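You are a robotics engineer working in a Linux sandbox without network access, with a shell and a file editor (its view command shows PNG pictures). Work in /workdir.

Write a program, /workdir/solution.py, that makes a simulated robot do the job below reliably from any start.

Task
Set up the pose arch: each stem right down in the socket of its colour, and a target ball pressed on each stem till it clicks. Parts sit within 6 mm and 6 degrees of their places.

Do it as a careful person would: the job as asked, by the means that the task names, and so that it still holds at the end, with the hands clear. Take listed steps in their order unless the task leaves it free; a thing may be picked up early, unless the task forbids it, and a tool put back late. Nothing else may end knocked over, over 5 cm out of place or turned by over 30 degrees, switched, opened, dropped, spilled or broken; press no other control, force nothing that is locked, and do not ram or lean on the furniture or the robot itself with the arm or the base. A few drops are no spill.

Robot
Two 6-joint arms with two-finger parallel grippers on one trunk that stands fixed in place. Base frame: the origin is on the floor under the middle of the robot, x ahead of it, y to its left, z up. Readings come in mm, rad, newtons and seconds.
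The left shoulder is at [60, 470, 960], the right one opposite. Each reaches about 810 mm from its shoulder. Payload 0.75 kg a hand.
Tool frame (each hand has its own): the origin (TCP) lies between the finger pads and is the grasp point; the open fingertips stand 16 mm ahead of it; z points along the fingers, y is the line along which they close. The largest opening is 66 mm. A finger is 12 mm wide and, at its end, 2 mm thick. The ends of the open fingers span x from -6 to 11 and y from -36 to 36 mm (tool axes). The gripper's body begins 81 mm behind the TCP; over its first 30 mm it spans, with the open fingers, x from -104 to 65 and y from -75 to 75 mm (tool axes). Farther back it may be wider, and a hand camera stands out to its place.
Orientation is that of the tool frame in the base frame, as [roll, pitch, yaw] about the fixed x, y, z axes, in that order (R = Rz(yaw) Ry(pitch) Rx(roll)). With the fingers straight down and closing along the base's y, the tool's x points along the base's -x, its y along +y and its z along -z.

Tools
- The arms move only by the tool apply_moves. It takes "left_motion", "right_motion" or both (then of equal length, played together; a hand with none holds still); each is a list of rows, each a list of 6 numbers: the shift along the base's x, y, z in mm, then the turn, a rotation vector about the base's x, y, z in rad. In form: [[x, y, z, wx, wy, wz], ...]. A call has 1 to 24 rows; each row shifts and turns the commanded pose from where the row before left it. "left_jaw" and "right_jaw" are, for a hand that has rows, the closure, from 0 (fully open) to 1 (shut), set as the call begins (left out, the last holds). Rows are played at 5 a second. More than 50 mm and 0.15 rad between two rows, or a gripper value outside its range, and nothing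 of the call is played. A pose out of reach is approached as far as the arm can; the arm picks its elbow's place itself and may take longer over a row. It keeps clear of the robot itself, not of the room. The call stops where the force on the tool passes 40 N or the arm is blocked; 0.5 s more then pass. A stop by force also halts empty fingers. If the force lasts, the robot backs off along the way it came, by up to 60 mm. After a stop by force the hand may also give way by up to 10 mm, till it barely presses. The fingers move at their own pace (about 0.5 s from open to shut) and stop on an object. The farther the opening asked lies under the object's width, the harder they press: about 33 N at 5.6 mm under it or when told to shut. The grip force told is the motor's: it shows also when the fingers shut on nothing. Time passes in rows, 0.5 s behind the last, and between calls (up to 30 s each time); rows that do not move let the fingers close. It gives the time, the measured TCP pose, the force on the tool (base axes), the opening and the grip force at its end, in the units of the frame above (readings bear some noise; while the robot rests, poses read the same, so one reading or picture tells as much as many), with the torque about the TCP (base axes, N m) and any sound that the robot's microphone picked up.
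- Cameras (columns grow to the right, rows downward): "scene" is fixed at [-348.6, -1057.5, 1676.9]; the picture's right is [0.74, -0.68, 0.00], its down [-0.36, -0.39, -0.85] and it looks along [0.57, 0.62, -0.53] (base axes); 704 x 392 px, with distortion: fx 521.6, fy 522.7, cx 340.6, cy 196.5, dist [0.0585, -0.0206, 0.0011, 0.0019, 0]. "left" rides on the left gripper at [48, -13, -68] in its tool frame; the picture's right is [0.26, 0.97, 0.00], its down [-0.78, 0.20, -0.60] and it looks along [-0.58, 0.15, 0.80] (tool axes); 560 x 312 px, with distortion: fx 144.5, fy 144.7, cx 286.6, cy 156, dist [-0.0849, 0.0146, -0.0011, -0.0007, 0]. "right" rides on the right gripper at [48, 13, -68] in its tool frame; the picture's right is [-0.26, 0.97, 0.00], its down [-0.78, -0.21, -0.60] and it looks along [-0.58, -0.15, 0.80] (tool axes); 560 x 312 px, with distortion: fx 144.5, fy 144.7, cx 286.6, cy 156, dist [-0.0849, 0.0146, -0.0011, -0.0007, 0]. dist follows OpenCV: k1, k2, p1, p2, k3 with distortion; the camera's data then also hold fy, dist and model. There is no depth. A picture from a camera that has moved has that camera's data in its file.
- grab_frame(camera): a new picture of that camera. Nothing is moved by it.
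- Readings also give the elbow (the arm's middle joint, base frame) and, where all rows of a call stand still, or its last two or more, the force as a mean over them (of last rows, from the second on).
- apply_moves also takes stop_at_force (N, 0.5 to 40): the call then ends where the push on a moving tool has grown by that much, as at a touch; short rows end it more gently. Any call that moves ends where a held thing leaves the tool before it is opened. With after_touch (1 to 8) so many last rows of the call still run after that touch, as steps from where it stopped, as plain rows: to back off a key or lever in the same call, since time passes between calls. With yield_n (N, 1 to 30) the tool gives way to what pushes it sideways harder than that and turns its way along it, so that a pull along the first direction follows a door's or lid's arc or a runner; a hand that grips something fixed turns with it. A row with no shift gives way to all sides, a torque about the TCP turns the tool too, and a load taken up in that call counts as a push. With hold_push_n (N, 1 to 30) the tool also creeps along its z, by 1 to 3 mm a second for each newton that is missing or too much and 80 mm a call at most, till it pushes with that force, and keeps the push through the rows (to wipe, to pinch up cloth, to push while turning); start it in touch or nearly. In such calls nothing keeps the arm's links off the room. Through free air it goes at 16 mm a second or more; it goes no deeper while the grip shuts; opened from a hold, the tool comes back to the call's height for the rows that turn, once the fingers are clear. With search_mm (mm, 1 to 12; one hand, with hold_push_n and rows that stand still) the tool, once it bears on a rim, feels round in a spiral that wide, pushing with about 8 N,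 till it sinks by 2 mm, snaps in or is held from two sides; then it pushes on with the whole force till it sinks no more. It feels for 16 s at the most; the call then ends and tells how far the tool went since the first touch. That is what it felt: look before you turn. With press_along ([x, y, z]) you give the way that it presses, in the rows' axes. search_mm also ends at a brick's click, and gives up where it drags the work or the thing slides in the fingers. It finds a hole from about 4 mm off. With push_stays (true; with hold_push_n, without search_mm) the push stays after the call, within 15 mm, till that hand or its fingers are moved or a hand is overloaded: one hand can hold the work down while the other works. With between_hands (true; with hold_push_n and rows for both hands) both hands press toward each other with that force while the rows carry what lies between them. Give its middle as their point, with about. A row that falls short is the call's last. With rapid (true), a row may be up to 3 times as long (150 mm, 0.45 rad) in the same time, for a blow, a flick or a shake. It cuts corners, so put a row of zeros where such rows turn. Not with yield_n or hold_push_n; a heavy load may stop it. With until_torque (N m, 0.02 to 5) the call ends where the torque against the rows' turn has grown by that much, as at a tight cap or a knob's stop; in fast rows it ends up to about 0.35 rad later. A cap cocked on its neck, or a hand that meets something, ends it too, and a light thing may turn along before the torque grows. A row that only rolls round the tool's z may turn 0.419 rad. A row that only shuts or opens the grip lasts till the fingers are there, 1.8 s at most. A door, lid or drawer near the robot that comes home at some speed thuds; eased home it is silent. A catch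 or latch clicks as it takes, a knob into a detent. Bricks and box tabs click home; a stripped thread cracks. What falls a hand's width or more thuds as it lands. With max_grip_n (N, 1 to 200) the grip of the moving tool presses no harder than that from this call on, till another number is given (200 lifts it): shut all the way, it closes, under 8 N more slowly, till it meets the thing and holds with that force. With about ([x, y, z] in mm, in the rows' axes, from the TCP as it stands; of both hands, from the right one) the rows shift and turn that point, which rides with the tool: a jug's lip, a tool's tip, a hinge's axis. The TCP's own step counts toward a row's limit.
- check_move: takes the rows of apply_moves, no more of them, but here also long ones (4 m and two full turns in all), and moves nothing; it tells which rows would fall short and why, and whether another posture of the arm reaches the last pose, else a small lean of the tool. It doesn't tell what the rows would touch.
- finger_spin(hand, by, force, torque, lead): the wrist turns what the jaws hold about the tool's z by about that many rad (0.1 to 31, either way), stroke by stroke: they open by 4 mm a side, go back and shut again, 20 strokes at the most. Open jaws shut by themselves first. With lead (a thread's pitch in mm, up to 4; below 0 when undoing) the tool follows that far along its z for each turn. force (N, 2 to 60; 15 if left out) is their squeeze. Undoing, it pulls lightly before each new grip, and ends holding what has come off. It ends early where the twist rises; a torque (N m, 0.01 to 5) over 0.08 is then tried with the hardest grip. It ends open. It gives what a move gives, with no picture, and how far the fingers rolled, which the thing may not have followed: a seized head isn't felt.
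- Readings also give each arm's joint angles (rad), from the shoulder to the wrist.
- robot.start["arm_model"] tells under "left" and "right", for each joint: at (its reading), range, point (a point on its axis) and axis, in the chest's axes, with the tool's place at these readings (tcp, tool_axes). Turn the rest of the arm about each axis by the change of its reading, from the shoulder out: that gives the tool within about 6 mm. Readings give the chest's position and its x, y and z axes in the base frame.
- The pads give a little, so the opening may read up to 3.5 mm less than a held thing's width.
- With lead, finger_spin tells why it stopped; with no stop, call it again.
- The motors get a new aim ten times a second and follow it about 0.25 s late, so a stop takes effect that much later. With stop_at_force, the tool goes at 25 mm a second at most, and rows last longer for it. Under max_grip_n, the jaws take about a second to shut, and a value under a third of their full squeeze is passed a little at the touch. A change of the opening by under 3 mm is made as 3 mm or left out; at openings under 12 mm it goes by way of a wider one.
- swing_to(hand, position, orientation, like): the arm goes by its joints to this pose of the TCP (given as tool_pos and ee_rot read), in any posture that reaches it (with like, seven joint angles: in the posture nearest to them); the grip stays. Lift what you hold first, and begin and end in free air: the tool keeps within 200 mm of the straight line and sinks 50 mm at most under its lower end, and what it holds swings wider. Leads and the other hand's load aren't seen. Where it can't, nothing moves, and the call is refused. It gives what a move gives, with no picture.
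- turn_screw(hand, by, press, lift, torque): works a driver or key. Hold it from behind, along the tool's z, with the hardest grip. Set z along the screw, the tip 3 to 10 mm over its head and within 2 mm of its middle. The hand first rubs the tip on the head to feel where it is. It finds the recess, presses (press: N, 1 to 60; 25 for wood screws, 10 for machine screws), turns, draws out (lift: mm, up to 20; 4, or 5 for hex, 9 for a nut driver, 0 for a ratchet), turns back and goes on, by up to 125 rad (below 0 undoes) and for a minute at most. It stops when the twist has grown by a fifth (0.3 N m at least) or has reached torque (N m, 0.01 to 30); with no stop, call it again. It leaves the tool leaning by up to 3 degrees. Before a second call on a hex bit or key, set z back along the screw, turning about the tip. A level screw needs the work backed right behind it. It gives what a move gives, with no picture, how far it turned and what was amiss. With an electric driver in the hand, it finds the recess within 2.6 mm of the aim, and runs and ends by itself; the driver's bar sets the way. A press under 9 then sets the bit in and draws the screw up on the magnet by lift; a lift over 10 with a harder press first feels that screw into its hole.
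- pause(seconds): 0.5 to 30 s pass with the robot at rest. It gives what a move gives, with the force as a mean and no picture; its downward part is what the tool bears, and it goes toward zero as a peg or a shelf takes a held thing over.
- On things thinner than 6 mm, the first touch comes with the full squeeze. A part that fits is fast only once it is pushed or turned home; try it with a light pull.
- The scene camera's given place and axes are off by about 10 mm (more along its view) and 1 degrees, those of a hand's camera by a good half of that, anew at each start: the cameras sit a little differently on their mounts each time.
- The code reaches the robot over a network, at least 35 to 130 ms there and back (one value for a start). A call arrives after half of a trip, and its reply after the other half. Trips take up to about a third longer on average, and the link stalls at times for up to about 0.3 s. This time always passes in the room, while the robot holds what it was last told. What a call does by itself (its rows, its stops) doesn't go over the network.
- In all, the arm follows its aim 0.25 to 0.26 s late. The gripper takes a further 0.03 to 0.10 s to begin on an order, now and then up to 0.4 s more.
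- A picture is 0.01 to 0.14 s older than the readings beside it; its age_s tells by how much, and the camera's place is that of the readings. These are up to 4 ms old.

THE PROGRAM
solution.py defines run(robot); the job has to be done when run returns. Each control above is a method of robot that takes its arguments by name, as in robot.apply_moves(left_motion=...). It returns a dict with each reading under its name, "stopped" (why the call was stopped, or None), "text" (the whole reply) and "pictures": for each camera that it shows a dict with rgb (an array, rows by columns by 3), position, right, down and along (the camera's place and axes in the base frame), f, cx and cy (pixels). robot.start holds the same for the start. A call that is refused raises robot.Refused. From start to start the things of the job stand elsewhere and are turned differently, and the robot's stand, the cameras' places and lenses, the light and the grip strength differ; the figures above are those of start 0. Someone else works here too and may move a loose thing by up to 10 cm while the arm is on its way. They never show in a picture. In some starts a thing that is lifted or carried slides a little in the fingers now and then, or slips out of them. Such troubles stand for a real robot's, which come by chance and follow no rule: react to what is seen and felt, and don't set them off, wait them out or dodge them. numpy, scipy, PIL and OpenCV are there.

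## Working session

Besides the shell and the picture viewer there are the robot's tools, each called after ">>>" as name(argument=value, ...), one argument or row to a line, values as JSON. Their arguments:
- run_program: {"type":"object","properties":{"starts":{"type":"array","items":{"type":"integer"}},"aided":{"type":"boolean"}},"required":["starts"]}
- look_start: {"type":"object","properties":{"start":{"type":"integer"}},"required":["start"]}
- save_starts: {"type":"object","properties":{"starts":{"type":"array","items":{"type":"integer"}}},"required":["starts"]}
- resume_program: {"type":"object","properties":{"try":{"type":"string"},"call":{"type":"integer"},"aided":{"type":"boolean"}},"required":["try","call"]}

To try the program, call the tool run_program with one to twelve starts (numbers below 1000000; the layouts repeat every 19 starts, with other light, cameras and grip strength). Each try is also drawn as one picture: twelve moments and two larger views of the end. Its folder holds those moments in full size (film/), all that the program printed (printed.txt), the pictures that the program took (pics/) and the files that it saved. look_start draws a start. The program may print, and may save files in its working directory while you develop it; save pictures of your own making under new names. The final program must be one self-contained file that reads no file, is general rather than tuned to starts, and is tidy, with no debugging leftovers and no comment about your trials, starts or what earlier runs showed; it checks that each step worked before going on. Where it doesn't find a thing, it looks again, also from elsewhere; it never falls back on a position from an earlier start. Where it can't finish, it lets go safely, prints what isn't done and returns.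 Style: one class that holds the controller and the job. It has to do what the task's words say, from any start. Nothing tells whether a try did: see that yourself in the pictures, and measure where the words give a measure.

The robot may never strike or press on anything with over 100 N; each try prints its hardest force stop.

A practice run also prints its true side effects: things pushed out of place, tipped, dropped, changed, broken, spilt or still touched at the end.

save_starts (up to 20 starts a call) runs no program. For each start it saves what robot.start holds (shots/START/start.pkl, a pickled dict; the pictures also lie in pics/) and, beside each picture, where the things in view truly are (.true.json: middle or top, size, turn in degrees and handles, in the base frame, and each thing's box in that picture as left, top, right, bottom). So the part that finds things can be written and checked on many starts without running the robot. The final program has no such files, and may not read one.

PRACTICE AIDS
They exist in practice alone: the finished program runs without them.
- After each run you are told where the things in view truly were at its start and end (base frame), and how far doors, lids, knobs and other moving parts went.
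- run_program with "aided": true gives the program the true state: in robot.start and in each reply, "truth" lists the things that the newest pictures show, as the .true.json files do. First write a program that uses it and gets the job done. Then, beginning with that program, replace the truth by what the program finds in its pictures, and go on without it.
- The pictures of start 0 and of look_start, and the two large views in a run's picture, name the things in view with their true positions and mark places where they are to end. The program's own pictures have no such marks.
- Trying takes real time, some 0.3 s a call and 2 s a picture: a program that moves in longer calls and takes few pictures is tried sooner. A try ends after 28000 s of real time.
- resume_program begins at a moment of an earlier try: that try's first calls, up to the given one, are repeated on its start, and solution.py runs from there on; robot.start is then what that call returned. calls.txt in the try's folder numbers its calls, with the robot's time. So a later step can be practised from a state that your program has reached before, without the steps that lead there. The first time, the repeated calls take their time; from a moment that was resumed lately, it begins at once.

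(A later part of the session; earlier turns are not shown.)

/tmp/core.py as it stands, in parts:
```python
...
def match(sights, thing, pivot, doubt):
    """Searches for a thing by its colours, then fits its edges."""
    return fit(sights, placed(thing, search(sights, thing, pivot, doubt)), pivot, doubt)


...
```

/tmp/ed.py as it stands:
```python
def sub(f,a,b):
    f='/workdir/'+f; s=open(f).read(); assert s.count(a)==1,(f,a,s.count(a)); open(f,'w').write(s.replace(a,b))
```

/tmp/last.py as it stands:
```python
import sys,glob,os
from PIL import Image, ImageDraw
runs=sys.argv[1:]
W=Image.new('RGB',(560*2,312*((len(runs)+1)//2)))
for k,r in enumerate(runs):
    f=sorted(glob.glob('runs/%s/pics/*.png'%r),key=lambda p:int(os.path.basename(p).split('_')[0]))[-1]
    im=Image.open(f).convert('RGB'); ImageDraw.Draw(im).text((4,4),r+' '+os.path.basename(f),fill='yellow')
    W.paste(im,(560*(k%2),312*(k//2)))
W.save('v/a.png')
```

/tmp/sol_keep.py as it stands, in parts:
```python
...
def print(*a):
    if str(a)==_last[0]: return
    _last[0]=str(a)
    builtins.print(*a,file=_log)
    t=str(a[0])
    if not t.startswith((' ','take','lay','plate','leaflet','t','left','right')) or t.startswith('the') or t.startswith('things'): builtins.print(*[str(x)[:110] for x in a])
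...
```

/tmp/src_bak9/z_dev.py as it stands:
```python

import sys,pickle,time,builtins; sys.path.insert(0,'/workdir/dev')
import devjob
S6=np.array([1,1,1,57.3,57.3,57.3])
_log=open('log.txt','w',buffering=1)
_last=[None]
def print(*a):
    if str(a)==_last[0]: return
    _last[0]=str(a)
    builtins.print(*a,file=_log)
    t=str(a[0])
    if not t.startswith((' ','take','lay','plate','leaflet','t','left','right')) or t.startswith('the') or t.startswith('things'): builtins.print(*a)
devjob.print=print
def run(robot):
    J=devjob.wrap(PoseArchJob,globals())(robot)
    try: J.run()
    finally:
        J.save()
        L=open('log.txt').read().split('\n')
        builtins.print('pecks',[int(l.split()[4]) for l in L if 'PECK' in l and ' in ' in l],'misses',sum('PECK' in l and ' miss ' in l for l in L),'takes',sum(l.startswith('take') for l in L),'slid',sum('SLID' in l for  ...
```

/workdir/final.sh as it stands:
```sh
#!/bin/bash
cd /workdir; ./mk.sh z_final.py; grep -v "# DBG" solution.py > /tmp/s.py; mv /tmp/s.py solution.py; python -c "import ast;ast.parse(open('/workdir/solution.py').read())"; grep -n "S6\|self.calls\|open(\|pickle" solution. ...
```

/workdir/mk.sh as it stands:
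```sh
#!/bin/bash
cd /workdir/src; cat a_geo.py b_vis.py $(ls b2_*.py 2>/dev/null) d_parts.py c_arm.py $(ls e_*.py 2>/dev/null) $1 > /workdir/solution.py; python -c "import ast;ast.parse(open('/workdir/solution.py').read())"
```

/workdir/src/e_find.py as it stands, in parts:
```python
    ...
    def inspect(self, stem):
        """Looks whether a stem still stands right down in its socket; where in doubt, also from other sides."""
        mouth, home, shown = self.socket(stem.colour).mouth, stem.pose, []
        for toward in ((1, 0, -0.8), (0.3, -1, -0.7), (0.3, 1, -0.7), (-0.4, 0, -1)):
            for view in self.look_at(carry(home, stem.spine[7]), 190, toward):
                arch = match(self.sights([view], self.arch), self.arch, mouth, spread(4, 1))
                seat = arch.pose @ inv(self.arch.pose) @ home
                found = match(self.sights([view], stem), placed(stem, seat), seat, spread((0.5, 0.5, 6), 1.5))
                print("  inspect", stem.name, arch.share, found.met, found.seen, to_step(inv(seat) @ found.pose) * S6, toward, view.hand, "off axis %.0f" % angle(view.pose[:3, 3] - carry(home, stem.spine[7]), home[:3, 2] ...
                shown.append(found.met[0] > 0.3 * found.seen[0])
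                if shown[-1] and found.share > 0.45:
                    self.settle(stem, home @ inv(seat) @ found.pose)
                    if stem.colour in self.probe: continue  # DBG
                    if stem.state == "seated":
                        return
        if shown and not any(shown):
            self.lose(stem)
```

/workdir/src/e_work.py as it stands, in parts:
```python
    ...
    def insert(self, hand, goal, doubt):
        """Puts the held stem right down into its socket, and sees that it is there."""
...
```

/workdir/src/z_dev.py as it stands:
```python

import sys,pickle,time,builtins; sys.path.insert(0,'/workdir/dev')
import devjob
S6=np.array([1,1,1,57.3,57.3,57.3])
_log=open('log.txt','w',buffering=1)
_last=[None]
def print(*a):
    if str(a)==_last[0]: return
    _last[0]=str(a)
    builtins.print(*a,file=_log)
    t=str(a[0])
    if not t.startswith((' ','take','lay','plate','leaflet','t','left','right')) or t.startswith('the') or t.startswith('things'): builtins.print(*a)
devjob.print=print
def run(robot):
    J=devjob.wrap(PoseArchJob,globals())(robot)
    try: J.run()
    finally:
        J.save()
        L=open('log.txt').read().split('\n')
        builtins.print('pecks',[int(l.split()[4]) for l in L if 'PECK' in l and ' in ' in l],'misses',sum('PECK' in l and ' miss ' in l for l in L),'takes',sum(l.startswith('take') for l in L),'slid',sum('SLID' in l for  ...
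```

>>> run_program(
  starts=[6008,6013,6017,6018,6019,6020],
)

```text
start 6008: the program ran to its end; ended at 1123 s after 764 calls; force stops 0; side effects: none; picture: runs/043_start6008/film.png
truly, at the start (base frame, mm): red stem middle [420.0, 175.0, 788.0], turned -90.0 degrees; yellow stem middle [420.0, 310.0, 798.0], turned -90.0 degrees; green stem middle [420.0, 130.0, 808.0], turned -90.0 degrees; blue stem middle [420.0, 220.0, 798.0], turned -90.0 degrees; purple stem middle [420.0, 265.0, 788.0], turned -90.0 degrees; target ball middle [365.0, -269.0, 753.0], turned -115.0 degrees; target ball middle [539.0, -318.0, 753.0], turned 12.0 degrees; target ball middle [472.0, -383.0, 752.0], turned -32.0 degrees; target ball middle [513.0, -398.0, 753.0], turned 136.0 degrees; target ball middle [349.0, -485.0, 753.0], turned 126.0 degrees
truly, at the end (base frame, mm): red stem middle [560.0, 81.0, 799.0], turned 90.0 degrees; yellow stem middle [542.0, 12.0, 842.0], turned -91.0 degrees; green stem middle [560.0, -70.0, 868.0], turned -90.0 degrees; blue stem middle [542.0, -152.0, 842.0], turned -6.0 degrees; purple stem middle [560.0, -221.0, 799.0], turned 0.0 degrees; target ball middle [521.0, -172.0, 897.0], turned -150.0 degrees; target ball middle [560.0, -70.0, 940.0], turned -122.0 degrees; target ball middle [521.0, 32.0, 897.0], turned 43.0 degrees; target ball middle [560.0, -253.0, 840.0], turned -169.0 degrees; target ball middle [561.0, 113.0, 840.0], turned 137.0 degrees
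The pose arch is set up.
pecks [0, 0, 0, 0, 0, 0, 0, 6, 1, 0] misses 7 takes 13 slid 2

start 6013: the program ran to its end; ended at 1117 s after 826 calls; force stops 0; side effects: none; picture: runs/043_start6013/film.png
truly, at the start (base frame, mm): red stem middle [470.0, 325.0, 788.0], turned -90.0 degrees; yellow stem middle [470.0, 460.0, 798.0], turned -90.0 degrees; green stem middle [470.0, 280.0, 808.0], turned -90.0 degrees; blue stem middle [470.0, 370.0, 798.0], turned -90.0 degrees; purple stem middle [470.0, 415.0, 788.0], turned -90.0 degrees; target ball middle [414.0, 65.0, 753.0], turned 44.0 degrees; target ball middle [403.0, -203.0, 753.0], turned 75.0 degrees; target ball middle [592.0, -231.0, 753.0], turned 6.0 degrees; target ball middle [452.0, -262.0, 759.0], turned -14.0 degrees; target ball middle [541.0, -358.0, 753.0], turned -91.0 degrees
truly, at the end (base frame, mm): red stem middle [610.0, 231.0, 799.0], turned 179.0 degrees; yellow stem middle [592.0, 162.0, 842.0], turned -91.0 degrees; green stem middle [610.0, 80.0, 868.0], turned -90.0 degrees; blue stem middle [592.0, -2.0, 842.0], turned -6.0 degrees; purple stem middle [610.0, -71.0, 799.0], turned 0.0 degrees; target ball middle [610.0, 80.0, 940.0], turned 180.0 degrees; target ball middle [571.0, 182.0, 897.0], turned -131.0 degrees; target ball middle [571.0, -22.0, 897.0], turned -104.0 degrees; target ball middle [611.0, -103.0, 840.0], turned -158.0 degrees; target ball middle [611.0, 263.0, 840.0], turned 157.0 degrees
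The pose arch is set up.
pecks [0, 0, 0, 0, 1, 0, 0, 0, 4, 1] misses 6 takes 14 slid 3

start 6017: the program ran to its end; ended at 1094 s after 783 calls; force stops 0; side effects: none; picture: runs/043_start6017/film.png
truly, at the start (base frame, mm): red stem middle [420.0, 275.0, 788.0], turned -90.0 degrees; yellow stem middle [420.0, 410.0, 798.0], turned -90.0 degrees; green stem middle [420.0, 230.0, 808.0], turned -90.0 degrees; blue stem middle [420.0, 320.0, 798.0], turned -90.0 degrees; purple stem middle [420.0, 365.0, 788.0], turned -90.0 degrees; target ball middle [472.0, -63.0, 753.0], turned -104.0 degrees; target ball middle [335.0, -58.0, 753.0], turned -52.0 degrees; target ball middle [338.0, -247.0, 753.0], turned -142.0 degrees; target ball middle [435.0, -312.0, 759.0], turned 85.0 degrees; target ball middle [613.0, -298.0, 753.0], turned -67.0 degrees
truly, at the end (base frame, mm): red stem middle [561.0, 181.0, 799.0], turned 179.0 degrees; yellow stem middle [542.0, 112.0, 842.0], turned -91.0 degrees; green stem middle [560.0, 30.0, 868.0], turned -90.0 degrees; blue stem middle [542.0, -52.0, 842.0], turned -6.0 degrees; purple stem middle [561.0, -121.0, 799.0], turned 1.0 degrees; target ball middle [560.0, 30.0, 940.0], turned 143.0 degrees; target ball middle [521.0, -72.0, 897.0], turned -82.0 degrees; target ball middle [521.0, 132.0, 897.0], turned -136.0 degrees; target ball middle [562.0, 213.0, 840.0], turned -173.0 degrees; target ball middle [562.0, -153.0, 840.0], turned -160.0 degrees
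the ball has slid on the way
The pose arch is set up.
pecks [0, 0, 0, 0, 0, 0, 0, 0, 0, 2] misses 2 takes 14 slid 0

start 6018: the program ran to its end; ended at 1089 s after 763 calls; force stops 0; side effects: none; picture: runs/043_start6018/film.png
truly, at the start (base frame, mm): red stem middle [420.0, 275.0, 788.0], turned -90.0 degrees; yellow stem middle [420.0, 410.0, 798.0], turned -90.0 degrees; green stem middle [420.0, 230.0, 808.0], turned -90.0 degrees; blue stem middle [420.0, 320.0, 798.0], turned -90.0 degrees; purple stem middle [420.0, 365.0, 788.0], turned -90.0 degrees; target ball middle [426.0, -102.0, 754.0], turned 80.0 degrees; target ball middle [519.0, -192.0, 753.0], turned -76.0 degrees; target ball middle [337.0, -161.0, 753.0], turned -130.0 degrees; target ball middle [309.0, -343.0, 753.0], turned 173.0 degrees; target ball middle [348.0, -396.0, 753.0], turned -9.0 degrees
truly, at the end (base frame, mm): red stem middle [560.0, 181.0, 799.0], turned 90.0 degrees; yellow stem middle [542.0, 112.0, 842.0], turned -90.0 degrees; green stem middle [560.0, 30.0, 868.0], turned -90.0 degrees; blue stem middle [542.0, -52.0, 842.0], turned -6.0 degrees; purple stem middle [560.0, -121.0, 799.0], turned 0.0 degrees; target ball middle [560.0, 30.0, 940.0], turned -163.0 degrees; target ball middle [521.0, -72.0, 897.0], turned -61.0 degrees; target ball middle [521.0, 132.0, 897.0], turned -131.0 degrees; target ball middle [561.0, -153.0, 840.0], turned -163.0 degrees; target ball middle [561.0, 213.0, 840.0], turned 137.0 degrees
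the ball lies otherwise than planned for
The pose arch is set up.
pecks [0, 0, 0, 0, 0, 0, 3, 0, 1, 1] misses 5 takes 14 slid 2

start 6019: the program ran to its end; ended at 1127 s after 772 calls; force stops 0; side effects: none; picture: runs/043_start6019/film.png
truly, at the start (base frame, mm): red stem middle [420.0, 175.0, 788.0], turned -90.0 degrees; yellow stem middle [420.0, 310.0, 798.0], turned -90.0 degrees; green stem middle [420.0, 130.0, 808.0], turned -90.0 degrees; blue stem middle [420.0, 220.0, 798.0], turned -90.0 degrees; purple stem middle [420.0, 265.0, 788.0], turned -90.0 degrees; target ball middle [399.0, -173.0, 753.0], turned -102.0 degrees; target ball middle [326.0, -272.0, 753.0], turned -128.0 degrees; target ball middle [553.0, -304.0, 753.0], turned -82.0 degrees; target ball middle [620.0, -301.0, 753.0], turned -47.0 degrees; target ball middle [366.0, -389.0, 753.0], turned 180.0 degrees
truly, at the end (base frame, mm): red stem middle [560.0, 81.0, 799.0], turned 90.0 degrees; yellow stem middle [542.0, 12.0, 842.0], turned -91.0 degrees; green stem middle [560.0, -70.0, 868.0], turned -90.0 degrees; blue stem middle [542.0, -152.0, 842.0], turned -6.0 degrees; purple stem middle [560.0, -221.0, 799.0], turned 0.0 degrees; target ball middle [560.0, -70.0, 940.0], turned -175.0 degrees; target ball middle [560.0, -253.0, 840.0], turned -174.0 degrees; target ball middle [521.0, -171.0, 897.0], turned 141.0 degrees; target ball middle [521.0, 32.0, 897.0], turned -138.0 degrees; target ball middle [561.0, 113.0, 840.0], turned -157.0 degrees
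The pose arch is set up.
pecks [0, 0, 0, 0, 0, 0, 0, 1, 1, 7] misses 9 takes 13 slid 0

start 6020: the program ran to its end; ended at 953 s after 706 calls; force stops 0; side effects: none; picture: runs/043_start6020/film.png
truly, at the start (base frame, mm): red stem middle [370.0, 275.0, 788.0], turned -90.0 degrees; yellow stem middle [370.0, 410.0, 798.0], turned -90.0 degrees; green stem middle [370.0, 230.0, 808.0], turned -90.0 degrees; blue stem middle [370.0, 320.0, 798.0], turned -90.0 degrees; purple stem middle [370.0, 365.0, 788.0], turned -90.0 degrees; target ball middle [336.0, -14.0, 753.0], turned 132.0 degrees; target ball middle [355.0, -174.0, 759.0], turned 65.0 degrees; target ball middle [304.0, -236.0, 753.0], turned 8.0 degrees; target ball middle [506.0, -286.0, 753.0], turned -160.0 degrees; target ball middle [470.0, -229.0, 753.0], turned 20.0 degrees
truly, at the end (base frame, mm): red stem middle [510.0, 181.0, 799.0], turned 90.0 degrees; yellow stem middle [492.0, 112.0, 842.0], turned -90.0 degrees; green stem middle [510.0, 30.0, 868.0], turned 180.0 degrees; blue stem middle [492.0, -52.0, 842.0], turned -6.0 degrees; purple stem middle [510.0, -121.0, 799.0], turned 0.0 degrees; target ball middle [510.0, 30.0, 940.0], turned -167.0 degrees; target ball middle [471.0, -72.0, 897.0], turned 164.0 degrees; target ball middle [510.0, 213.0, 840.0], turned 173.0 degrees; target ball middle [509.0, -153.0, 840.0], turned -176.0 degrees; target ball middle [471.0, 132.0, 897.0], turned -142.0 degrees
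The pose arch is set up.
pecks [0, 0, 0, 0, 0, 0, 2, 0, 0, 0] misses 2 takes 13 slid 0
```

```bash
cd /workdir && python - <<'EOF'
import glob,re,numpy as np,collections
D=collections.defaultdict(list)
for f in sorted(glob.glob('runs/043*/log.txt')):
    for l in open(f):
        m=re.match(r'\s+inspect (\w+) stem (\S+) \[(.*?)\] \[(.*?)\] \[(.*?)\] (\(.*\)) (\w+) off axis (\d+)',l)
        if m:
            s=np.array(m[5].split(),float); met=np.array(m[3].split(),float); seen=np.array(m[4].split(),float)
            D[m[1],m[6]].append('%+.1f/%.2f/%d/%s°%s'%(s[2],met.sum()/max(seen.sum(),1),seen[0],m[8],m[7][0]))
for k,v in D.items(): print(k,*v)
EOF
```

```text
('red', '(1, 0, -0.8)') +0.4/0.78/22/57°l +0.9/0.81/21/54°l +0.1/0.87/27/72°l +0.4/0.77/22/54°l +0.6/0.85/23/61°l +0.0/0.83/26/73°l
('yellow', '(1, 0, -0.8)') +0.6/0.87/10/33°l +1.1/0.68/12/34°l -1.3/0.80/26/46°l -0.1/0.67/9/30°l +1.7/0.83/22/37°l -0.8/0.78/29/47°l
('yellow', '(0.3, -1, -0.7)') -3.4/0.89/14/47°l +1.3/0.77/13/41°l +0.3/0.83/9/29°l -1.9/0.83/14/48°l +0.4/0.73/10/21°l +0.1/0.87/10/34°l
('yellow', '(0.3, 1, -0.7)') -0.9/0.77/8/21°l +0.6/0.81/28/51°l +0.4/0.77/24/40°l +0.8/0.85/23/50°l +1.0/0.84/21/37°l -0.3/0.83/20/50°l
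('yellow', '(-0.4, 0, -1)') -1.1/0.67/8/22°l -2.7/0.46/7/24°l -0.2/0.82/16/26°l +1.5/0.74/9/28°l -7.7/0.73/2/12°l +1.6/0.88/11/34°l
('green', '(1, 0, -0.8)') +0.0/0.76/17/46°r -1.1/0.79/43/63°r -1.0/0.79/22/61°r -0.6/0.81/21/61°r +0.7/0.79/17/45°r -0.2/0.82/17/48°r
('green', '(0.3, -1, -0.7)') +1.1/0.83/19/45°r -1.1/0.79/42/63°r -0.2/0.67/21/60°r -0.9/0.82/21/60°r +0.9/0.85/16/46°r +0.3/0.78/18/48°r
('green', '(0.3, 1, -0.7)') +1.1/0.88/22/49°r +1.0/0.89/45/67°r +2.0/0.79/21/49°r +1.1/0.87/23/50°r +1.5/0.85/24/61°r +1.9/0.75/30/46°r
('green', '(-0.4, 0, -1)') +1.4/0.82/23/50°r +0.7/0.88/44/67°r +1.6/0.80/19/49°r +0.9/0.85/25/50°r +1.2/0.77/20/50°r +1.8/0.73/31/46°r
('blue', '(1, 0, -0.8)') +0.4/0.80/8/27°r +0.1/0.74/22/37°r +2.6/0.67/9/27°r +0.7/0.80/9/27°r -0.1/0.70/11/24°r -1.6/0.84/9/31°r
('blue', '(0.3, -1, -0.7)') +1.6/0.77/21/34°r -0.4/0.65/22/37°r +1.8/0.54/10/27°r +0.5/0.83/8/27°r -1.1/0.71/24/41°r -0.9/0.83/24/39°r
('blue', '(0.3, 1, -0.7)') +0.7/0.71/14/25°r +0.3/0.79/26/44°r +1.0/0.72/12/24°r +1.4/0.78/13/25°r +0.5/0.75/25/40°r +1.4/0.79/12/21°r
('blue', '(-0.4, 0, -1)') +1.9/0.85/8/16°r +0.5/0.88/10/32°r +1.9/0.77/7/15°r +2.3/0.73/7/16°r +1.6/0.79/5/13°r +1.1/0.74/8/20°r
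('purple', '(1, 0, -0.8)') +0.4/0.70/20/49°r +0.5/0.72/22/50°r -0.6/0.77/21/55°r -0.2/0.75/22/54°r -0.2/0.80/20/50°r -0.8/0.74/23/54°r
```

```bash
cd /workdir && sed -i '/probe/d' src/c_arm.py src/e_find.py && python - <<'EOF'
import sys; sys.path.insert(0,'/tmp')
from ed import sub
sub('src/e_find.py','((1, 0, -0.8), (0.3, -1, -0.7), (0.3, 1, -0.7), (-0.4, 0, -1)):','((1, 0, -0.8), (0.3, -1, -0.7), (0.3, 1, -0.7)):')
EOF
./mk.sh z_dev.py; cat runs/0[34]*/log.txt | grep "^  seated" | sed 's/.*\] \[//; s/\]//' | awk '{printf "%.0f\n", $3}' | sort -n | uniq -c | tr '\n' ';'; echo; cat runs/0[34]*/log.txt | grep "^  crowned" | python -c "
import sys,re,numpy as np
r=[]
for l in sys.stdin:
    a,b=[np.array(x.split(),float) for x in re.findall(r'\[(.*?)\]',l)[:2]]
    r.append(a[1:].sum()/max(b[1:].sum(),1))
print(len(r),np.sort(r)[:12].round(2))"
```

```text
      5 -2;     84 -1;    107 -0;    110 0;    188 1;     36 2;      2 3;      1 4;
522 [0.4  0.43 0.44 0.49 0.57 0.62 0.62 0.62 0.63 0.64 0.64 0.65]
```

>>> run_program(
  starts=[7000,7001,7002,7003,7004,7005,7006,7007,7008,7009,7010,7011],
)

```text
start 7000: the program ran to its end; ended at 1060 s after 785 calls; force stops 0; side effects: none; picture: runs/044_start7000/film.png
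truly, at the start (base frame, mm): red stem middle [420.0, 275.0, 788.0], turned -90.0 degrees; yellow stem middle [420.0, 410.0, 798.0], turned -90.0 degrees; green stem middle [420.0, 230.0, 808.0], turned -90.0 degrees; blue stem middle [420.0, 320.0, 798.0], turned -90.0 degrees; purple stem middle [420.0, 365.0, 788.0], turned -90.0 degrees; target ball middle [483.0, -213.0, 753.0], turned -44.0 degrees; target ball middle [343.0, -212.0, 753.0], turned -15.0 degrees; target ball middle [383.0, -266.0, 754.0], turned 121.0 degrees; target ball middle [336.0, -358.0, 753.0], turned 175.0 degrees; target ball middle [477.0, -379.0, 753.0], turned -43.0 degrees; leaflet middle [748.0, -108.0, 873.0], turned -93.0 degrees
truly, at the end (base frame, mm): red stem middle [560.0, 181.0, 799.0], turned 90.0 degrees; yellow stem middle [542.0, 112.0, 842.0], turned -90.0 degrees; green stem middle [560.0, 30.0, 868.0], turned -90.0 degrees; blue stem middle [542.0, -52.0, 842.0], turned -6.0 degrees; purple stem middle [560.0, -121.0, 799.0], turned 0.0 degrees; target ball middle [560.0, 30.0, 940.0], turned -168.0 degrees; target ball middle [521.0, -72.0, 897.0], turned -79.0 degrees; target ball middle [521.0, 132.0, 897.0], turned -69.0 degrees; target ball middle [560.0, 213.0, 840.0], turned 177.0 degrees; target ball middle [560.0, -153.0, 840.0], turned -19.0 degrees
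The pose arch is set up.
pecks [0, 0, 0, 0, 0, 2, 1, 8, 1, 2] misses 14 takes 13 slid 1

start 7001: the program ran to its end; ended at 1007 s after 729 calls; force stops 0; side effects: none; picture: runs/044_start7001/film.png
truly, at the start (base frame, mm): red stem middle [470.0, 325.0, 788.0], turned -90.0 degrees; yellow stem middle [470.0, 460.0, 798.0], turned -90.0 degrees; green stem middle [470.0, 280.0, 808.0], turned -90.0 degrees; blue stem middle [470.0, 370.0, 798.0], turned -90.0 degrees; purple stem middle [470.0, 415.0, 788.0], turned -90.0 degrees; target ball middle [414.0, 65.0, 753.0], turned 44.0 degrees; target ball middle [403.0, -203.0, 753.0], turned 75.0 degrees; target ball middle [592.0, -231.0, 753.0], turned 6.0 degrees; target ball middle [452.0, -262.0, 759.0], turned -14.0 degrees; target ball middle [541.0, -358.0, 753.0], turned -91.0 degrees
truly, at the end (base frame, mm): red stem middle [610.0, 231.0, 799.0], turned 180.0 degrees; yellow stem middle [592.0, 162.0, 842.0], turned -91.0 degrees; green stem middle [610.0, 80.0, 868.0], turned -90.0 degrees; blue stem middle [592.0, -2.0, 842.0], turned -6.0 degrees; purple stem middle [611.0, -71.0, 799.0], turned 1.0 degrees; target ball middle [610.0, 80.0, 940.0], turned 176.0 degrees; target ball middle [571.0, 182.0, 897.0], turned -149.0 degrees; target ball middle [571.0, -22.0, 897.0], turned -101.0 degrees; target ball middle [612.0, -103.0, 840.0], turned -160.0 degrees; target ball middle [611.0, 263.0, 840.0], turned 178.0 degrees
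The pose arch is set up.
pecks [0, 0, 0, 0, 0, 0, 0, 0, 1, 0] misses 1 takes 14 slid 1

start 7002: the program ran to its end; ended at 1252 s after 929 calls; force stops 0; side effects: none; picture: runs/044_start7002/film.png
truly, at the start (base frame, mm): red stem middle [420.0, 275.0, 788.0], turned -90.0 degrees; yellow stem middle [420.0, 410.0, 798.0], turned -90.0 degrees; green stem middle [420.0, 230.0, 808.0], turned -90.0 degrees; blue stem middle [420.0, 320.0, 798.0], turned -90.0 degrees; purple stem middle [420.0, 365.0, 788.0], turned -90.0 degrees; target ball middle [487.0, -103.0, 755.0], turned -130.0 degrees; target ball middle [517.0, -226.0, 752.0], turned -85.0 degrees; target ball middle [525.0, -184.0, 752.0], turned 51.0 degrees; target ball middle [602.0, -338.0, 753.0], turned 124.0 degrees; target ball middle [548.0, -435.0, 753.0], turned 164.0 degrees
truly, at the end (base frame, mm): red stem middle [560.0, 181.0, 799.0], turned 90.0 degrees; yellow stem middle [542.0, 112.0, 842.0], turned -90.0 degrees; green stem middle [560.0, 30.0, 868.0], turned -90.0 degrees; blue stem middle [542.0, -52.0, 842.0], turned -6.0 degrees; purple stem middle [560.0, -121.0, 799.0], turned 0.0 degrees; target ball middle [560.0, 30.0, 940.0], turned 132.0 degrees; target ball middle [521.0, -72.0, 897.0], turned -121.0 degrees; target ball middle [522.0, 132.0, 897.0], turned 161.0 degrees; target ball middle [560.0, -153.0, 840.0], turned -180.0 degrees; target ball middle [561.0, 213.0, 840.0], turned -178.0 degrees
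the ball lies otherwise than planned for
The pose arch is set up.
pecks [0, 0, 0, 0, 0, 0, 0, 0, 0, 0] misses 24 takes 15 slid 1

start 7003: the program ran to its end; ended at 1000 s after 725 calls; force stops 0; side effects: none; picture: runs/044_start7003/film.png
truly, at the start (base frame, mm): red stem middle [420.0, 325.0, 788.0], turned -90.0 degrees; yellow stem middle [420.0, 460.0, 798.0], turned -90.0 degrees; green stem middle [420.0, 280.0, 808.0], turned -90.0 degrees; blue stem middle [420.0, 370.0, 798.0], turned -90.0 degrees; purple stem middle [420.0, 415.0, 788.0], turned -90.0 degrees; target ball middle [441.0, -13.0, 753.0], turned -171.0 degrees; target ball middle [339.0, -30.0, 753.0], turned -81.0 degrees; target ball middle [618.0, -208.0, 753.0], turned 131.0 degrees; target ball middle [346.0, -172.0, 753.0], turned 164.0 degrees; target ball middle [534.0, -261.0, 753.0], turned -89.0 degrees
truly, at the end (base frame, mm): red stem middle [560.0, 231.0, 799.0], turned 90.0 degrees; yellow stem middle [542.0, 162.0, 842.0], turned -90.0 degrees; green stem middle [560.0, 80.0, 868.0], turned -180.0 degrees; blue stem middle [542.0, -2.0, 842.0], turned -6.0 degrees; purple stem middle [560.0, -71.0, 799.0], turned 0.0 degrees; target ball middle [560.0, 80.0, 940.0], turned -169.0 degrees; target ball middle [521.0, -22.0, 897.0], turned -176.0 degrees; target ball middle [560.0, -103.0, 840.0], turned 179.0 degrees; target ball middle [521.0, 182.0, 897.0], turned -131.0 degrees; target ball middle [561.0, 263.0, 840.0], turned -177.0 degrees
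The pose arch is set up.
pecks [0, 0, 0, 0, 0, 0, 2, 1, 0, 0] misses 3 takes 13 slid 0

start 7004: the program ran to its end; ended at 1213 s after 839 calls; force stops 0; side effects: none; picture: runs/044_start7004/film.png
truly, at the start (base frame, mm): red stem middle [370.0, 175.0, 788.0], turned -90.0 degrees; yellow stem middle [370.0, 310.0, 798.0], turned -90.0 degrees; green stem middle [370.0, 130.0, 808.0], turned -90.0 degrees; blue stem middle [370.0, 220.0, 798.0], turned -90.0 degrees; purple stem middle [370.0, 265.0, 788.0], turned -90.0 degrees; target ball middle [524.0, -306.0, 753.0], turned 163.0 degrees; target ball middle [431.0, -336.0, 753.0], turned -99.0 degrees; target ball middle [279.0, -456.0, 753.0], turned 135.0 degrees; target ball middle [546.0, -468.0, 753.0], turned -147.0 degrees; target ball middle [575.0, -534.0, 753.0], turned 9.0 degrees; leaflet middle [716.0, -203.0, 873.0], turned -93.0 degrees
truly, at the end (base frame, mm): red stem middle [510.0, 81.0, 799.0], turned 90.0 degrees; yellow stem middle [492.0, 12.0, 842.0], turned -91.0 degrees; green stem middle [510.0, -70.0, 868.0], turned -90.0 degrees; blue stem middle [492.0, -152.0, 842.0], turned -6.0 degrees; purple stem middle [510.0, -221.0, 799.0], turned 0.0 degrees; target ball middle [510.0, -70.0, 940.0], turned 162.0 degrees; target ball middle [471.0, -172.0, 897.0], turned 126.0 degrees; target ball middle [509.0, 113.0, 840.0], turned -51.0 degrees; target ball middle [471.0, 32.0, 897.0], turned -140.0 degrees; target ball middle [510.0, -253.0, 840.0], turned -134.0 degrees
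The pose arch is set up.
pecks [0, 0, 0, 1, 0, 6, 1, 1, 1, 10] misses 20 takes 13 slid 2

start 7005: the program ran to its end; ended at 1064 s after 765 calls; force stops 0; side effects: none; picture: runs/044_start7005/film.png
truly, at the start (base frame, mm): red stem middle [420.0, 275.0, 788.0], turned -90.0 degrees; yellow stem middle [420.0, 410.0, 798.0], turned -90.0 degrees; green stem middle [420.0, 230.0, 808.0], turned -90.0 degrees; blue stem middle [420.0, 320.0, 798.0], turned -90.0 degrees; purple stem middle [420.0, 365.0, 788.0], turned -90.0 degrees; target ball middle [472.0, -63.0, 753.0], turned -104.0 degrees; target ball middle [335.0, -58.0, 753.0], turned -52.0 degrees; target ball middle [338.0, -247.0, 753.0], turned -142.0 degrees; target ball middle [435.0, -312.0, 759.0], turned 85.0 degrees; target ball middle [613.0, -298.0, 753.0], turned -67.0 degrees; leaflet middle [767.0, 133.0, 873.0], turned -71.0 degrees
truly, at the end (base frame, mm): red stem middle [560.0, 181.0, 799.0], turned 180.0 degrees; yellow stem middle [542.0, 112.0, 842.0], turned -90.0 degrees; green stem middle [560.0, 30.0, 868.0], turned -90.0 degrees; blue stem middle [542.0, -52.0, 842.0], turned -6.0 degrees; purple stem middle [560.0, -121.0, 799.0], turned 0.0 degrees; target ball middle [560.0, 30.0, 940.0], turned -128.0 degrees; target ball middle [521.0, -72.0, 897.0], turned -79.0 degrees; target ball middle [521.0, 132.0, 897.0], turned -135.0 degrees; target ball middle [561.0, 213.0, 840.0], turned 168.0 degrees; target ball middle [561.0, -153.0, 840.0], turned -160.0 degrees
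the ball has slid on the way
The pose arch is set up.
pecks [0, 0, 0, 0, 0, 1, 3, 1, 0, 0] misses 5 takes 14 slid 1

start 7006: the program ran to its end; ended at 1133 s after 800 calls; force stops 0; side effects: none; picture: runs/044_start7006/film.png
truly, at the start (base frame, mm): red stem middle [420.0, 275.0, 788.0], turned -90.0 degrees; yellow stem middle [420.0, 410.0, 798.0], turned -90.0 degrees; green stem middle [420.0, 230.0, 808.0], turned -90.0 degrees; blue stem middle [420.0, 320.0, 798.0], turned -90.0 degrees; purple stem middle [420.0, 365.0, 788.0], turned -90.0 degrees; target ball middle [426.0, -102.0, 754.0], turned 80.0 degrees; target ball middle [519.0, -192.0, 753.0], turned -76.0 degrees; target ball middle [337.0, -161.0, 753.0], turned -130.0 degrees; target ball middle [309.0, -343.0, 753.0], turned 173.0 degrees; target ball middle [348.0, -396.0, 753.0], turned -9.0 degrees
truly, at the end (base frame, mm): red stem middle [560.0, 181.0, 799.0], turned 90.0 degrees; yellow stem middle [542.0, 112.0, 842.0], turned -91.0 degrees; green stem middle [560.0, 30.0, 868.0], turned -90.0 degrees; blue stem middle [542.0, -52.0, 842.0], turned -6.0 degrees; purple stem middle [560.0, -121.0, 799.0], turned 0.0 degrees; target ball middle [560.0, 30.0, 940.0], turned -159.0 degrees; target ball middle [521.0, -72.0, 897.0], turned -62.0 degrees; target ball middle [522.0, 132.0, 897.0], turned -127.0 degrees; target ball middle [560.0, -153.0, 840.0], turned -164.0 degrees; target ball middle [561.0, 213.0, 840.0], turned 156.0 degrees
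the ball lies otherwise than planned for
The pose arch is set up.
pecks [0, 0, 0, 0, 0, 0, 11, 1, 1, 0] misses 13 takes 14 slid 4

start 7007: the program ran to its end; ended at 1115 s after 827 calls; force stops 0; side effects: none; picture: runs/044_start7007/film.png
truly, at the start (base frame, mm): red stem middle [420.0, 175.0, 788.0], turned -90.0 degrees; yellow stem middle [420.0, 310.0, 798.0], turned -90.0 degrees; green stem middle [420.0, 130.0, 808.0], turned -90.0 degrees; blue stem middle [420.0, 220.0, 798.0], turned -90.0 degrees; purple stem middle [420.0, 265.0, 788.0], turned -90.0 degrees; target ball middle [399.0, -173.0, 753.0], turned -102.0 degrees; target ball middle [326.0, -271.0, 753.0], turned -127.0 degrees; target ball middle [554.0, -304.0, 753.0], turned -82.0 degrees; target ball middle [620.0, -301.0, 753.0], turned -47.0 degrees; target ball middle [366.0, -389.0, 753.0], turned 180.0 degrees
truly, at the end (base frame, mm): red stem middle [560.0, 81.0, 799.0], turned 90.0 degrees; yellow stem middle [542.0, 12.0, 842.0], turned -90.0 degrees; green stem middle [560.0, -70.0, 868.0], turned -90.0 degrees; blue stem middle [542.0, -152.0, 842.0], turned -6.0 degrees; purple stem middle [561.0, -221.0, 799.0], turned 0.0 degrees; target ball middle [560.0, -70.0, 940.0], turned -178.0 degrees; target ball middle [560.0, 113.0, 840.0], turned -146.0 degrees; target ball middle [521.0, -172.0, 897.0], turned 140.0 degrees; target ball middle [521.0, 32.0, 897.0], turned -135.0 degrees; target ball middle [561.0, -253.0, 840.0], turned -166.0 degrees
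The pose arch is set up.
pecks [0, 0, 0, 0, 0, 3, 0, 0, 1, 8] misses 12 takes 13 slid 1

start 7008: the program ran to its end; ended at 1007 s after 722 calls; force stops 0; side effects: none; picture: runs/044_start7008/film.png
truly, at the start (base frame, mm): red stem middle [370.0, 275.0, 788.0], turned -90.0 degrees; yellow stem middle [370.0, 410.0, 798.0], turned -90.0 degrees; green stem middle [370.0, 230.0, 808.0], turned -90.0 degrees; blue stem middle [370.0, 320.0, 798.0], turned -90.0 degrees; purple stem middle [370.0, 365.0, 788.0], turned -90.0 degrees; target ball middle [336.0, -14.0, 753.0], turned 132.0 degrees; target ball middle [356.0, -174.0, 759.0], turned 65.0 degrees; target ball middle [304.0, -235.0, 753.0], turned 8.0 degrees; target ball middle [507.0, -286.0, 753.0], turned -160.0 degrees; target ball middle [470.0, -229.0, 753.0], turned 20.0 degrees
truly, at the end (base frame, mm): red stem middle [510.0, 181.0, 799.0], turned 90.0 degrees; yellow stem middle [492.0, 112.0, 842.0], turned -90.0 degrees; green stem middle [510.0, 30.0, 868.0], turned -180.0 degrees; blue stem middle [492.0, -52.0, 842.0], turned -6.0 degrees; purple stem middle [510.0, -121.0, 799.0], turned 0.0 degrees; target ball middle [510.0, 30.0, 940.0], turned -174.0 degrees; target ball middle [471.0, -72.0, 897.0], turned 165.0 degrees; target ball middle [511.0, 213.0, 840.0], turned -178.0 degrees; target ball middle [511.0, -153.0, 840.0], turned -177.0 degrees; target ball middle [471.0, 132.0, 897.0], turned -143.0 degrees
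The pose arch is set up.
pecks [0, 0, 0, 0, 0, 0, 6, 0, 2, 0] misses 8 takes 13 slid 1

start 7009: the program ran to its end; ended at 1015 s after 731 calls; force stops 0; side effects: none; picture: runs/044_start7009/film.png
truly, at the start (base frame, mm): red stem middle [470.0, 225.0, 788.0], turned -90.0 degrees; yellow stem middle [470.0, 360.0, 798.0], turned -90.0 degrees; green stem middle [470.0, 180.0, 808.0], turned -90.0 degrees; blue stem middle [470.0, 270.0, 798.0], turned -90.0 degrees; purple stem middle [470.0, 315.0, 788.0], turned -90.0 degrees; target ball middle [474.0, -68.0, 753.0], turned -136.0 degrees; target ball middle [589.0, -287.0, 753.0], turned -119.0 degrees; target ball middle [409.0, -330.0, 753.0], turned -14.0 degrees; target ball middle [406.0, -395.0, 753.0], turned 10.0 degrees; target ball middle [597.0, -381.0, 753.0], turned 44.0 degrees
truly, at the end (base frame, mm): red stem middle [610.0, 131.0, 799.0], turned 90.0 degrees; yellow stem middle [592.0, 62.0, 842.0], turned 6.0 degrees; green stem middle [610.0, -20.0, 868.0], turned -90.0 degrees; blue stem middle [592.0, -102.0, 842.0], turned -6.0 degrees; purple stem middle [611.0, -171.0, 799.0], turned 1.0 degrees; target ball middle [610.0, -20.0, 940.0], turned -163.0 degrees; target ball middle [571.0, -121.0, 897.0], turned 163.0 degrees; target ball middle [571.0, 82.0, 897.0], turned -148.0 degrees; target ball middle [610.0, 163.0, 840.0], turned 156.0 degrees; target ball middle [612.0, -203.0, 840.0], turned -155.0 degrees
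The pose arch is set up.
pecks [0, 0, 0, 0, 0, 0, 0, 1, 0, 0] misses 1 takes 14 slid 1

start 7010: the program ran to its end; ended at 1204 s after 854 calls; force stops 0; side effects: none; picture: runs/044_start7010/film.png
truly, at the start (base frame, mm): red stem middle [370.0, 275.0, 788.0], turned -90.0 degrees; yellow stem middle [370.0, 410.0, 798.0], turned -90.0 degrees; green stem middle [370.0, 230.0, 808.0], turned -90.0 degrees; blue stem middle [370.0, 320.0, 798.0], turned -90.0 degrees; purple stem middle [370.0, 365.0, 788.0], turned -90.0 degrees; target ball middle [295.0, -119.0, 753.0], turned 59.0 degrees; target ball middle [390.0, -171.0, 758.0], turned 5.0 degrees; target ball middle [581.0, -250.0, 753.0], turned -40.0 degrees; target ball middle [332.0, -318.0, 753.0], turned 37.0 degrees; target ball middle [292.0, -322.0, 753.0], turned 139.0 degrees
truly, at the end (base frame, mm): red stem middle [510.0, 182.0, 799.0], turned 90.0 degrees; yellow stem middle [492.0, 112.0, 842.0], turned -90.0 degrees; green stem middle [510.0, 30.0, 868.0], turned -180.0 degrees; blue stem middle [492.0, -52.0, 842.0], turned -6.0 degrees; purple stem middle [510.0, -121.0, 799.0], turned 0.0 degrees; target ball middle [471.0, -72.0, 897.0], turned 156.0 degrees; target ball middle [510.0, 30.0, 940.0], turned -163.0 degrees; target ball middle [471.0, 132.0, 897.0], turned -127.0 degrees; target ball middle [510.0, -153.0, 840.0], turned 10.0 degrees; target ball middle [510.0, 213.0, 840.0], turned 11.0 degrees
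the ball lies otherwise than planned for
The pose arch is set up.
pecks [0, 0, 0, 0, 0, 0, 0, 8, 1, 0] misses 21 takes 14 slid 1

start 7011: the program ran to its end; ended at 996 s after 695 calls; force stops 0; side effects: none; picture: runs/044_start7011/film.png
truly, at the start (base frame, mm): red stem middle [420.0, 225.0, 788.0], turned -90.0 degrees; yellow stem middle [420.0, 360.0, 798.0], turned -90.0 degrees; green stem middle [420.0, 180.0, 808.0], turned -90.0 degrees; blue stem middle [420.0, 270.0, 798.0], turned -90.0 degrees; purple stem middle [420.0, 315.0, 788.0], turned -90.0 degrees; target ball middle [425.0, -65.0, 753.0], turned 165.0 degrees; target ball middle [524.0, -237.0, 752.0], turned -175.0 degrees; target ball middle [536.0, -266.0, 753.0], turned 131.0 degrees; target ball middle [595.0, -310.0, 753.0], turned 128.0 degrees; target ball middle [612.0, -479.0, 753.0], turned 84.0 degrees
truly, at the end (base frame, mm): red stem middle [560.0, 131.0, 799.0], turned 90.0 degrees; yellow stem middle [542.0, 62.0, 842.0], turned -90.0 degrees; green stem middle [560.0, -20.0, 868.0], turned -90.0 degrees; blue stem middle [542.0, -102.0, 842.0], turned -6.0 degrees; purple stem middle [560.0, -171.0, 799.0], turned 0.0 degrees; target ball middle [560.0, -20.0, 940.0], turned -166.0 degrees; target ball middle [521.0, -122.0, 897.0], turned 127.0 degrees; target ball middle [521.0, 82.0, 897.0], turned 99.0 degrees; target ball middle [560.0, 163.0, 840.0], turned -175.0 degrees
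The pose arch is set up.
pecks [0, 0, 0, 0, 0, 0, 0, 0, 1, 0] misses 1 takes 13 slid 2
```

```bash
cd /workdir && for s in 7002 7010; do echo == $s; grep "PECK.*ball\|^take ball\|^lay ball\|  grip\|  aim" runs/044_start$s/log.txt | awk '/PECK.*miss/{m++} {print}' | grep -n "" | grep -B7 -A3 "ball 0 miss\|ball 11 miss" | cut -c1-125 | head -70; done
```

```text
== 7002
37:  PECK green right ball 0 in spot -0.49 0.10 at -0.68 0.83 z -0.13 slope 0.09 438
38:take ball right [   3.      0.      6.5    -0.   -118.01   -0.  ] [0.44 0.83 1.3  0.33 0.89 1.43] 442
39:  grip 0.71 [-0.12  0.34  0.11 -0.19  0.07  0.33] 
40:  aim 29.0 35.0 [ 0.83 -1.72 -1.49  0.85 -0.29 -1.31]
41:  grip 0.68 [-1.25 -0.63  1.68 -0.03 -3.83  0.17] 
42:  aim 116.0 133.0 [-1.23 -0.22  0.38  0.06 -0.71 -2.36]
43:  aim 166.0 195.0 [-1.21 -0.28  0.34  0.03 -0.9  -1.95]
44:  PECK blue right ball 0 miss spot -0.49 0.09 at -0.27 0.90 z 9.58 slope 0.31 474
45:  PECK blue right ball 1 miss spot -0.54 -0.16 at -0.49 0.22 z 9.36 slope 0.31 482
46:  PECK blue right ball 2 miss spot 0.98 -0.17 at 0.77 -0.36 z 9.53 slope 0.31 493
47:  PECK blue right ball 3 miss spot -1.81 -0.19 at -1.22 0.82 z 9.26 slope 0.31 499
48:  PECK blue right ball 4 miss spot -1.81 -0.19 at -1.99 -0.45 z 9.13 slope 0.31 505
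49:  PECK blue right ball 5 miss spot 1.56 0.23 at 0.05 2.13 z 9.58 slope 0.31 511
50:  PECK blue right ball 6 miss spot 1.56 0.23 at 1.69 -0.27 z 9.52 slope 0.31 519
51:  PECK blue right ball 7 miss spot -0.62 -0.65 at -0.51 -1.68 z 9.49 slope 0.31 527
52:  PECK blue right ball 8 miss spot -0.58 -0.41 at -2.00 1.00 z 9.20 slope 0.31 534
53:  PECK blue right ball 9 miss spot -0.04 -0.25 at 0.29 -0.73 z 9.44 slope 0.31 539
54:  PECK blue right ball 10 miss spot 1.61 0.48 at 1.53 1.06 z 9.56 slope 0.31 544
55:  PECK blue right ball 11 miss spot -2.55 -0.06 at -2.88 0.52 z 9.13 slope 0.31 550
56:  aim 32.0 38.0 [ 1.46 -1.09 -1.5  -0.21 -0.18 -0.9 ]
57:  grip 0.72 [-0.61 -0.35  1.12 -0.3  -3.34  0.04] 
58:  aim 117.0 144.0 [-0.94  0.44  0.35 -0.8  -0.84 -1.72]
59:  aim 178.0 210.0 [-0.87  0.47  0.34 -0.7  -0.75 -1.64]
60:  PECK blue right ball 0 miss spot -0.49 0.08 at -0.61 1.91 z 9.89 slope 0.35 567
61:  PECK blue right ball 1 miss spot 0.25 -0.04 at 0.44 -0.33 z 10.14 slope 0.35 575
62:  PECK blue right ball 2 miss spot -1.03 -0.08 at -1.54 -1.56 z 9.96 slope 0.35 582
63:  PECK blue right ball 3 miss spot -0.99 0.17 at -1.28 0.55 z 9.80 slope 0.35 589
64:  PECK blue right ball 4 miss spot 1.81 0.20 at 1.56 -0.25 z 10.25 slope 0.35 596
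65:  PECK blue right ball 5 miss spot 0.62 0.65 at 0.50 1.50 z 9.97 slope 0.35 606
66:  PECK blue right ball 6 miss spot 2.59 0.32 at 2.23 0.09 z 10.23 slope 0.35 613
67:  PECK blue right ball 7 miss spot -0.58 -0.41 at -0.93 0.09 z 9.98 slope 0.35 618
68:  PECK blue right ball 8 miss spot -2.55 -0.07 at -2.08 -0.26 z 9.82 slope 0.35 631
69:  PECK blue right ball 9 miss spot 0.32 -1.07 at 1.12 0.01 z 10.05 slope 0.35 638
70:  PECK blue right ball 10 miss spot 3.29 -0.06 at 3.31 0.97 z 10.18 slope 0.35 646
71:  PECK blue right ball 11 miss spot 0.03 -1.27 at -0.11 0.04 z 10.04 slope 0.35 656
72:lay ball right [-207.29   35.41   26.18 -160.47  -43.     48.86] 658
73:  grip 0.77 [ 0.03 -0.01  0.08  0.32  0.57 -0.39] 
74:take ball right [   3.      0.      6.5    -0.   -105.01   -0.  ] [ 0.42  0.83  1.3   0.21  0.98 -0.33] 680
== 7010
43:  PECK blue right ball 0 in spot -0.50 -0.00 at -0.88 -0.60 z -0.82 slope 0.09 461
44:take ball right [   3.      0.      6.5    -0.   -118.01   -0.  ] [ 0.44  0.87  1.22 -0.12  0.91 -1.84] 465
45:  grip 0.76 [ 0.5   0.14  0.42 -0.25  0.09  0.32] 
46:  aim 18.0 24.0 [-1.24  3.1  -0.79  0.25  0.24  0.15]
47:  grip 0.77 [-0.85 -0.03  1.18 -0.46 -1.07  0.58] 
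48:  aim 71.0 110.0 [-2.75  0.97  1.55 -0.73 -0.38  1.83]
49:  aim 111.0 164.0 [-2.54  1.01  1.33 -0.61 -0.44  1.62]
50:  PECK yellow right ball 0 miss spot -0.50 0.03 at -0.32 -0.23 z 9.38 slope 0.38 503
51:  PECK yellow right ball 1 miss spot -1.50 0.08 at -2.65 0.14 z 9.01 slope 0.38 509
52:  PECK yellow right ball 2 miss spot 0.75 -0.04 at 1.46 0.92 z 9.29 slope 0.38 515
53:  PECK yellow right ball 3 miss spot -0.75 0.04 at -1.24 0.64 z 9.38 slope 0.38 523
54:  PECK yellow right ball 4 miss spot 0.50 -0.03 at 0.96 -0.14 z 9.31 slope 0.38 535
55:  PECK yellow right ball 5 miss spot -1.01 -0.20 at -0.94 0.52 z 9.11 slope 0.38 542
56:  PECK yellow right ball 6 miss spot -1.29 -0.69 at -1.22 0.29 z 9.28 slope 0.38 551
57:  PECK yellow right ball 7 miss spot 0.49 -0.28 at 0.97 0.60 z 9.49 slope 0.38 560
58:  PECK yellow right ball 8 miss spot -1.30 -0.93 at -1.66 -0.34 z 9.31 slope 0.38 565
59:  PECK yellow right ball 9 miss spot 0.46 -0.77 at 1.39 0.63 z 9.22 slope 0.38 571
60:  PECK yellow right ball 10 miss spot 0.21 -0.76 at 0.53 -0.89 z 9.51 slope 0.38 580
61:  PECK yellow right ball 11 miss spot 2.48 -0.38 at 2.71 -1.35 z 9.43 slope 0.38 587
62:  aim 26.0 30.0 [ 0.28  3.19 -1.24  0.11 -0.65  0.87]
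63:  grip 0.78 [-0.33 -0.08  0.5  -0.35 -0.51  0.37] 
64:  aim 93.0 115.0 [-1.79  1.39  1.05 -0.59  0.04  1.21]
65:  aim 133.0 175.0 [-1.61  1.56  0.85 -0.53 -0.48  1.76]
66:  PECK yellow right ball 0 miss spot -0.50 0.04 at -0.61 2.10 z 9.61 slope 0.38 606
67:  PECK yellow right ball 1 miss spot 0.00 0.00 at -0.46 0.36 z 9.57 slope 0.38 615
68:  PECK yellow right ball 2 miss spot 1.00 -0.07 at 2.28 -0.94 z 10.21 slope 0.38 621
69:  PECK yellow right ball 3 miss spot 0.75 -0.05 at 1.24 -0.00 z 9.75 slope 0.38 628
--
74:  PECK yellow right ball 8 in spot -2.76 -0.05 at -2.61 0.20 z 0.17 slope 0.38 679
75:take ball right [   3.      0.      6.5    -0.   -105.01   -0.  ] [ 0.54  0.33  2.31 -0.08  0.42 -0.42] 683
76:  grip 0.67 [ 0.43  0.25  0.4  -0.01 -0.07  0.55] 
77:  aim 20.0 23.0 [ 1.13  0.19 -0.37  0.11 -0.43  0.49]
78:  grip 0.86 [-0.63 -0.2   1.24 -0.02  0.23  0.49] 
79:  aim 71.0 99.0 [-1.01 -0.28  0.79  0.68 -0.56  0.13]
80:  aim 97.0 138.0 [-0.93 -0.27  0.74  0.66 -1.13  1.97]
81:  PECK purple right ball 0 miss spot -0.50 0.03 at -2.25 0.01 z 9.00 slope 0.13 721
82:  PECK purple right ball 1 in spot -0.25 0.01 at 0.93 -0.27 z -0.30 slope 0.13 735
83:take ball right [   3.      0.      9.     -0.   -105.01   -0.  ] [0.48 0.3  2.35 0.16 0.6  2.71] 739
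84:take ball right [   3.      0.      9.     -0.   -105.01   -0.  ] [0.37 0.32 2.39 0.63 0.63 2.52] 750
```

```bash
cd /workdir && ./final.sh && awk 'length>120' solution.py | wc -l && grep -n -i "truth\|aided\|trial\|debug\|DBG\|probe\|import" solution.py && python -c "import solution; print(solution.run)" && sed -n '/def inspect/,/self.lose(stem)/p' solution.py && sed -n '/def undone/,$p' solution.py && cp solution.py /tmp/final_candidate.py && md5sum solution.py && python /tmp/last.py 044_start7011 044_start7002
```

```text
1811 solution.py
0
0
9:from contextlib import suppress
10:from itertools import product
11:from types import SimpleNamespace as Record
13:import cv2
14:import numpy as np
15:from numpy.linalg import inv, norm
16:from scipy.ndimage import gaussian_filter, gaussian_filter1d, maximum_filter
17:from scipy.optimize import least_squares
18:from scipy.spatial import ConvexHull, cKDTree
19:from scipy.spatial.transform import Rotation
<function run at 0x7f2d3460b880>
    def inspect(self, stem):
        """Looks whether a stem still stands right down in its socket; where in doubt, also from other sides."""
        mouth, home, shown = self.socket(stem.colour).mouth, stem.pose, []
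        for toward in ((1, 0, -0.8), (0.3, -1, -0.7), (0.3, 1, -0.7)):
            for view in self.look_at(carry(home, stem.spine[7]), 190, toward):
                arch = match(self.sights([view], self.arch), self.arch, mouth, spread(4, 1))
                seat = arch.pose @ inv(self.arch.pose) @ home
                found = match(self.sights([view], stem), placed(stem, seat), seat, spread((0.5, 0.5, 6), 1.5))
                shown.append(found.met[0] > 0.3 * found.seen[0])
                if shown[-1] and found.share > 0.45:
                    self.settle(stem, home @ inv(seat) @ found.pose)
                    if stem.state == "seated":
                        return
        if shown and not any(shown):
            self.lose(stem)
    def undone(self):
        return (["the %s isn't in its socket" % stem.name for stem in self.stems.values() if stem.state != "seated"] +
                ["the %s has no ball" % stem.name for stem in self.stems.values() if not stem.crowned])

    def withdraw(self):
        """Lays down whatever is still held, and takes both hands away from the work."""
        for _ in range(3):
            with suppress(*TROUBLES):
                if (hand := self.loaded_hand()) is not None:
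                    self.lay_down(hand, self.socket("green"))
        for hand in SIDES:
            with suppress(Setback):
                self.go(hand, self.home(hand))

    def run(self):
        try:
            self.survey()
            for _ in range(3):
                for colour in ("green", "yellow", "red", "purple", "blue") * 2:
                    self.seat_stem(colour)
                for colour in ("green", "blue", "yellow", "purple", "red"):
                    self.crown_stem(colour)
                for colour in HUES:
                    if self.stems[colour].state == "seated":
                        with suppress(*TROUBLES):
                            self.inspect(self.stems[colour])
                if not self.undone():
                    break
        except TROUBLES as setback:
            print(setback)
        self.withdraw()
        print("Not done: " + "; ".join(self.undone()) if self.undone() else "The pose arch is set up.")


def run(robot):
    PoseArchJob(robot).run()
b62474f344f66ba4c65d1327e9b01e96  solution.py
```

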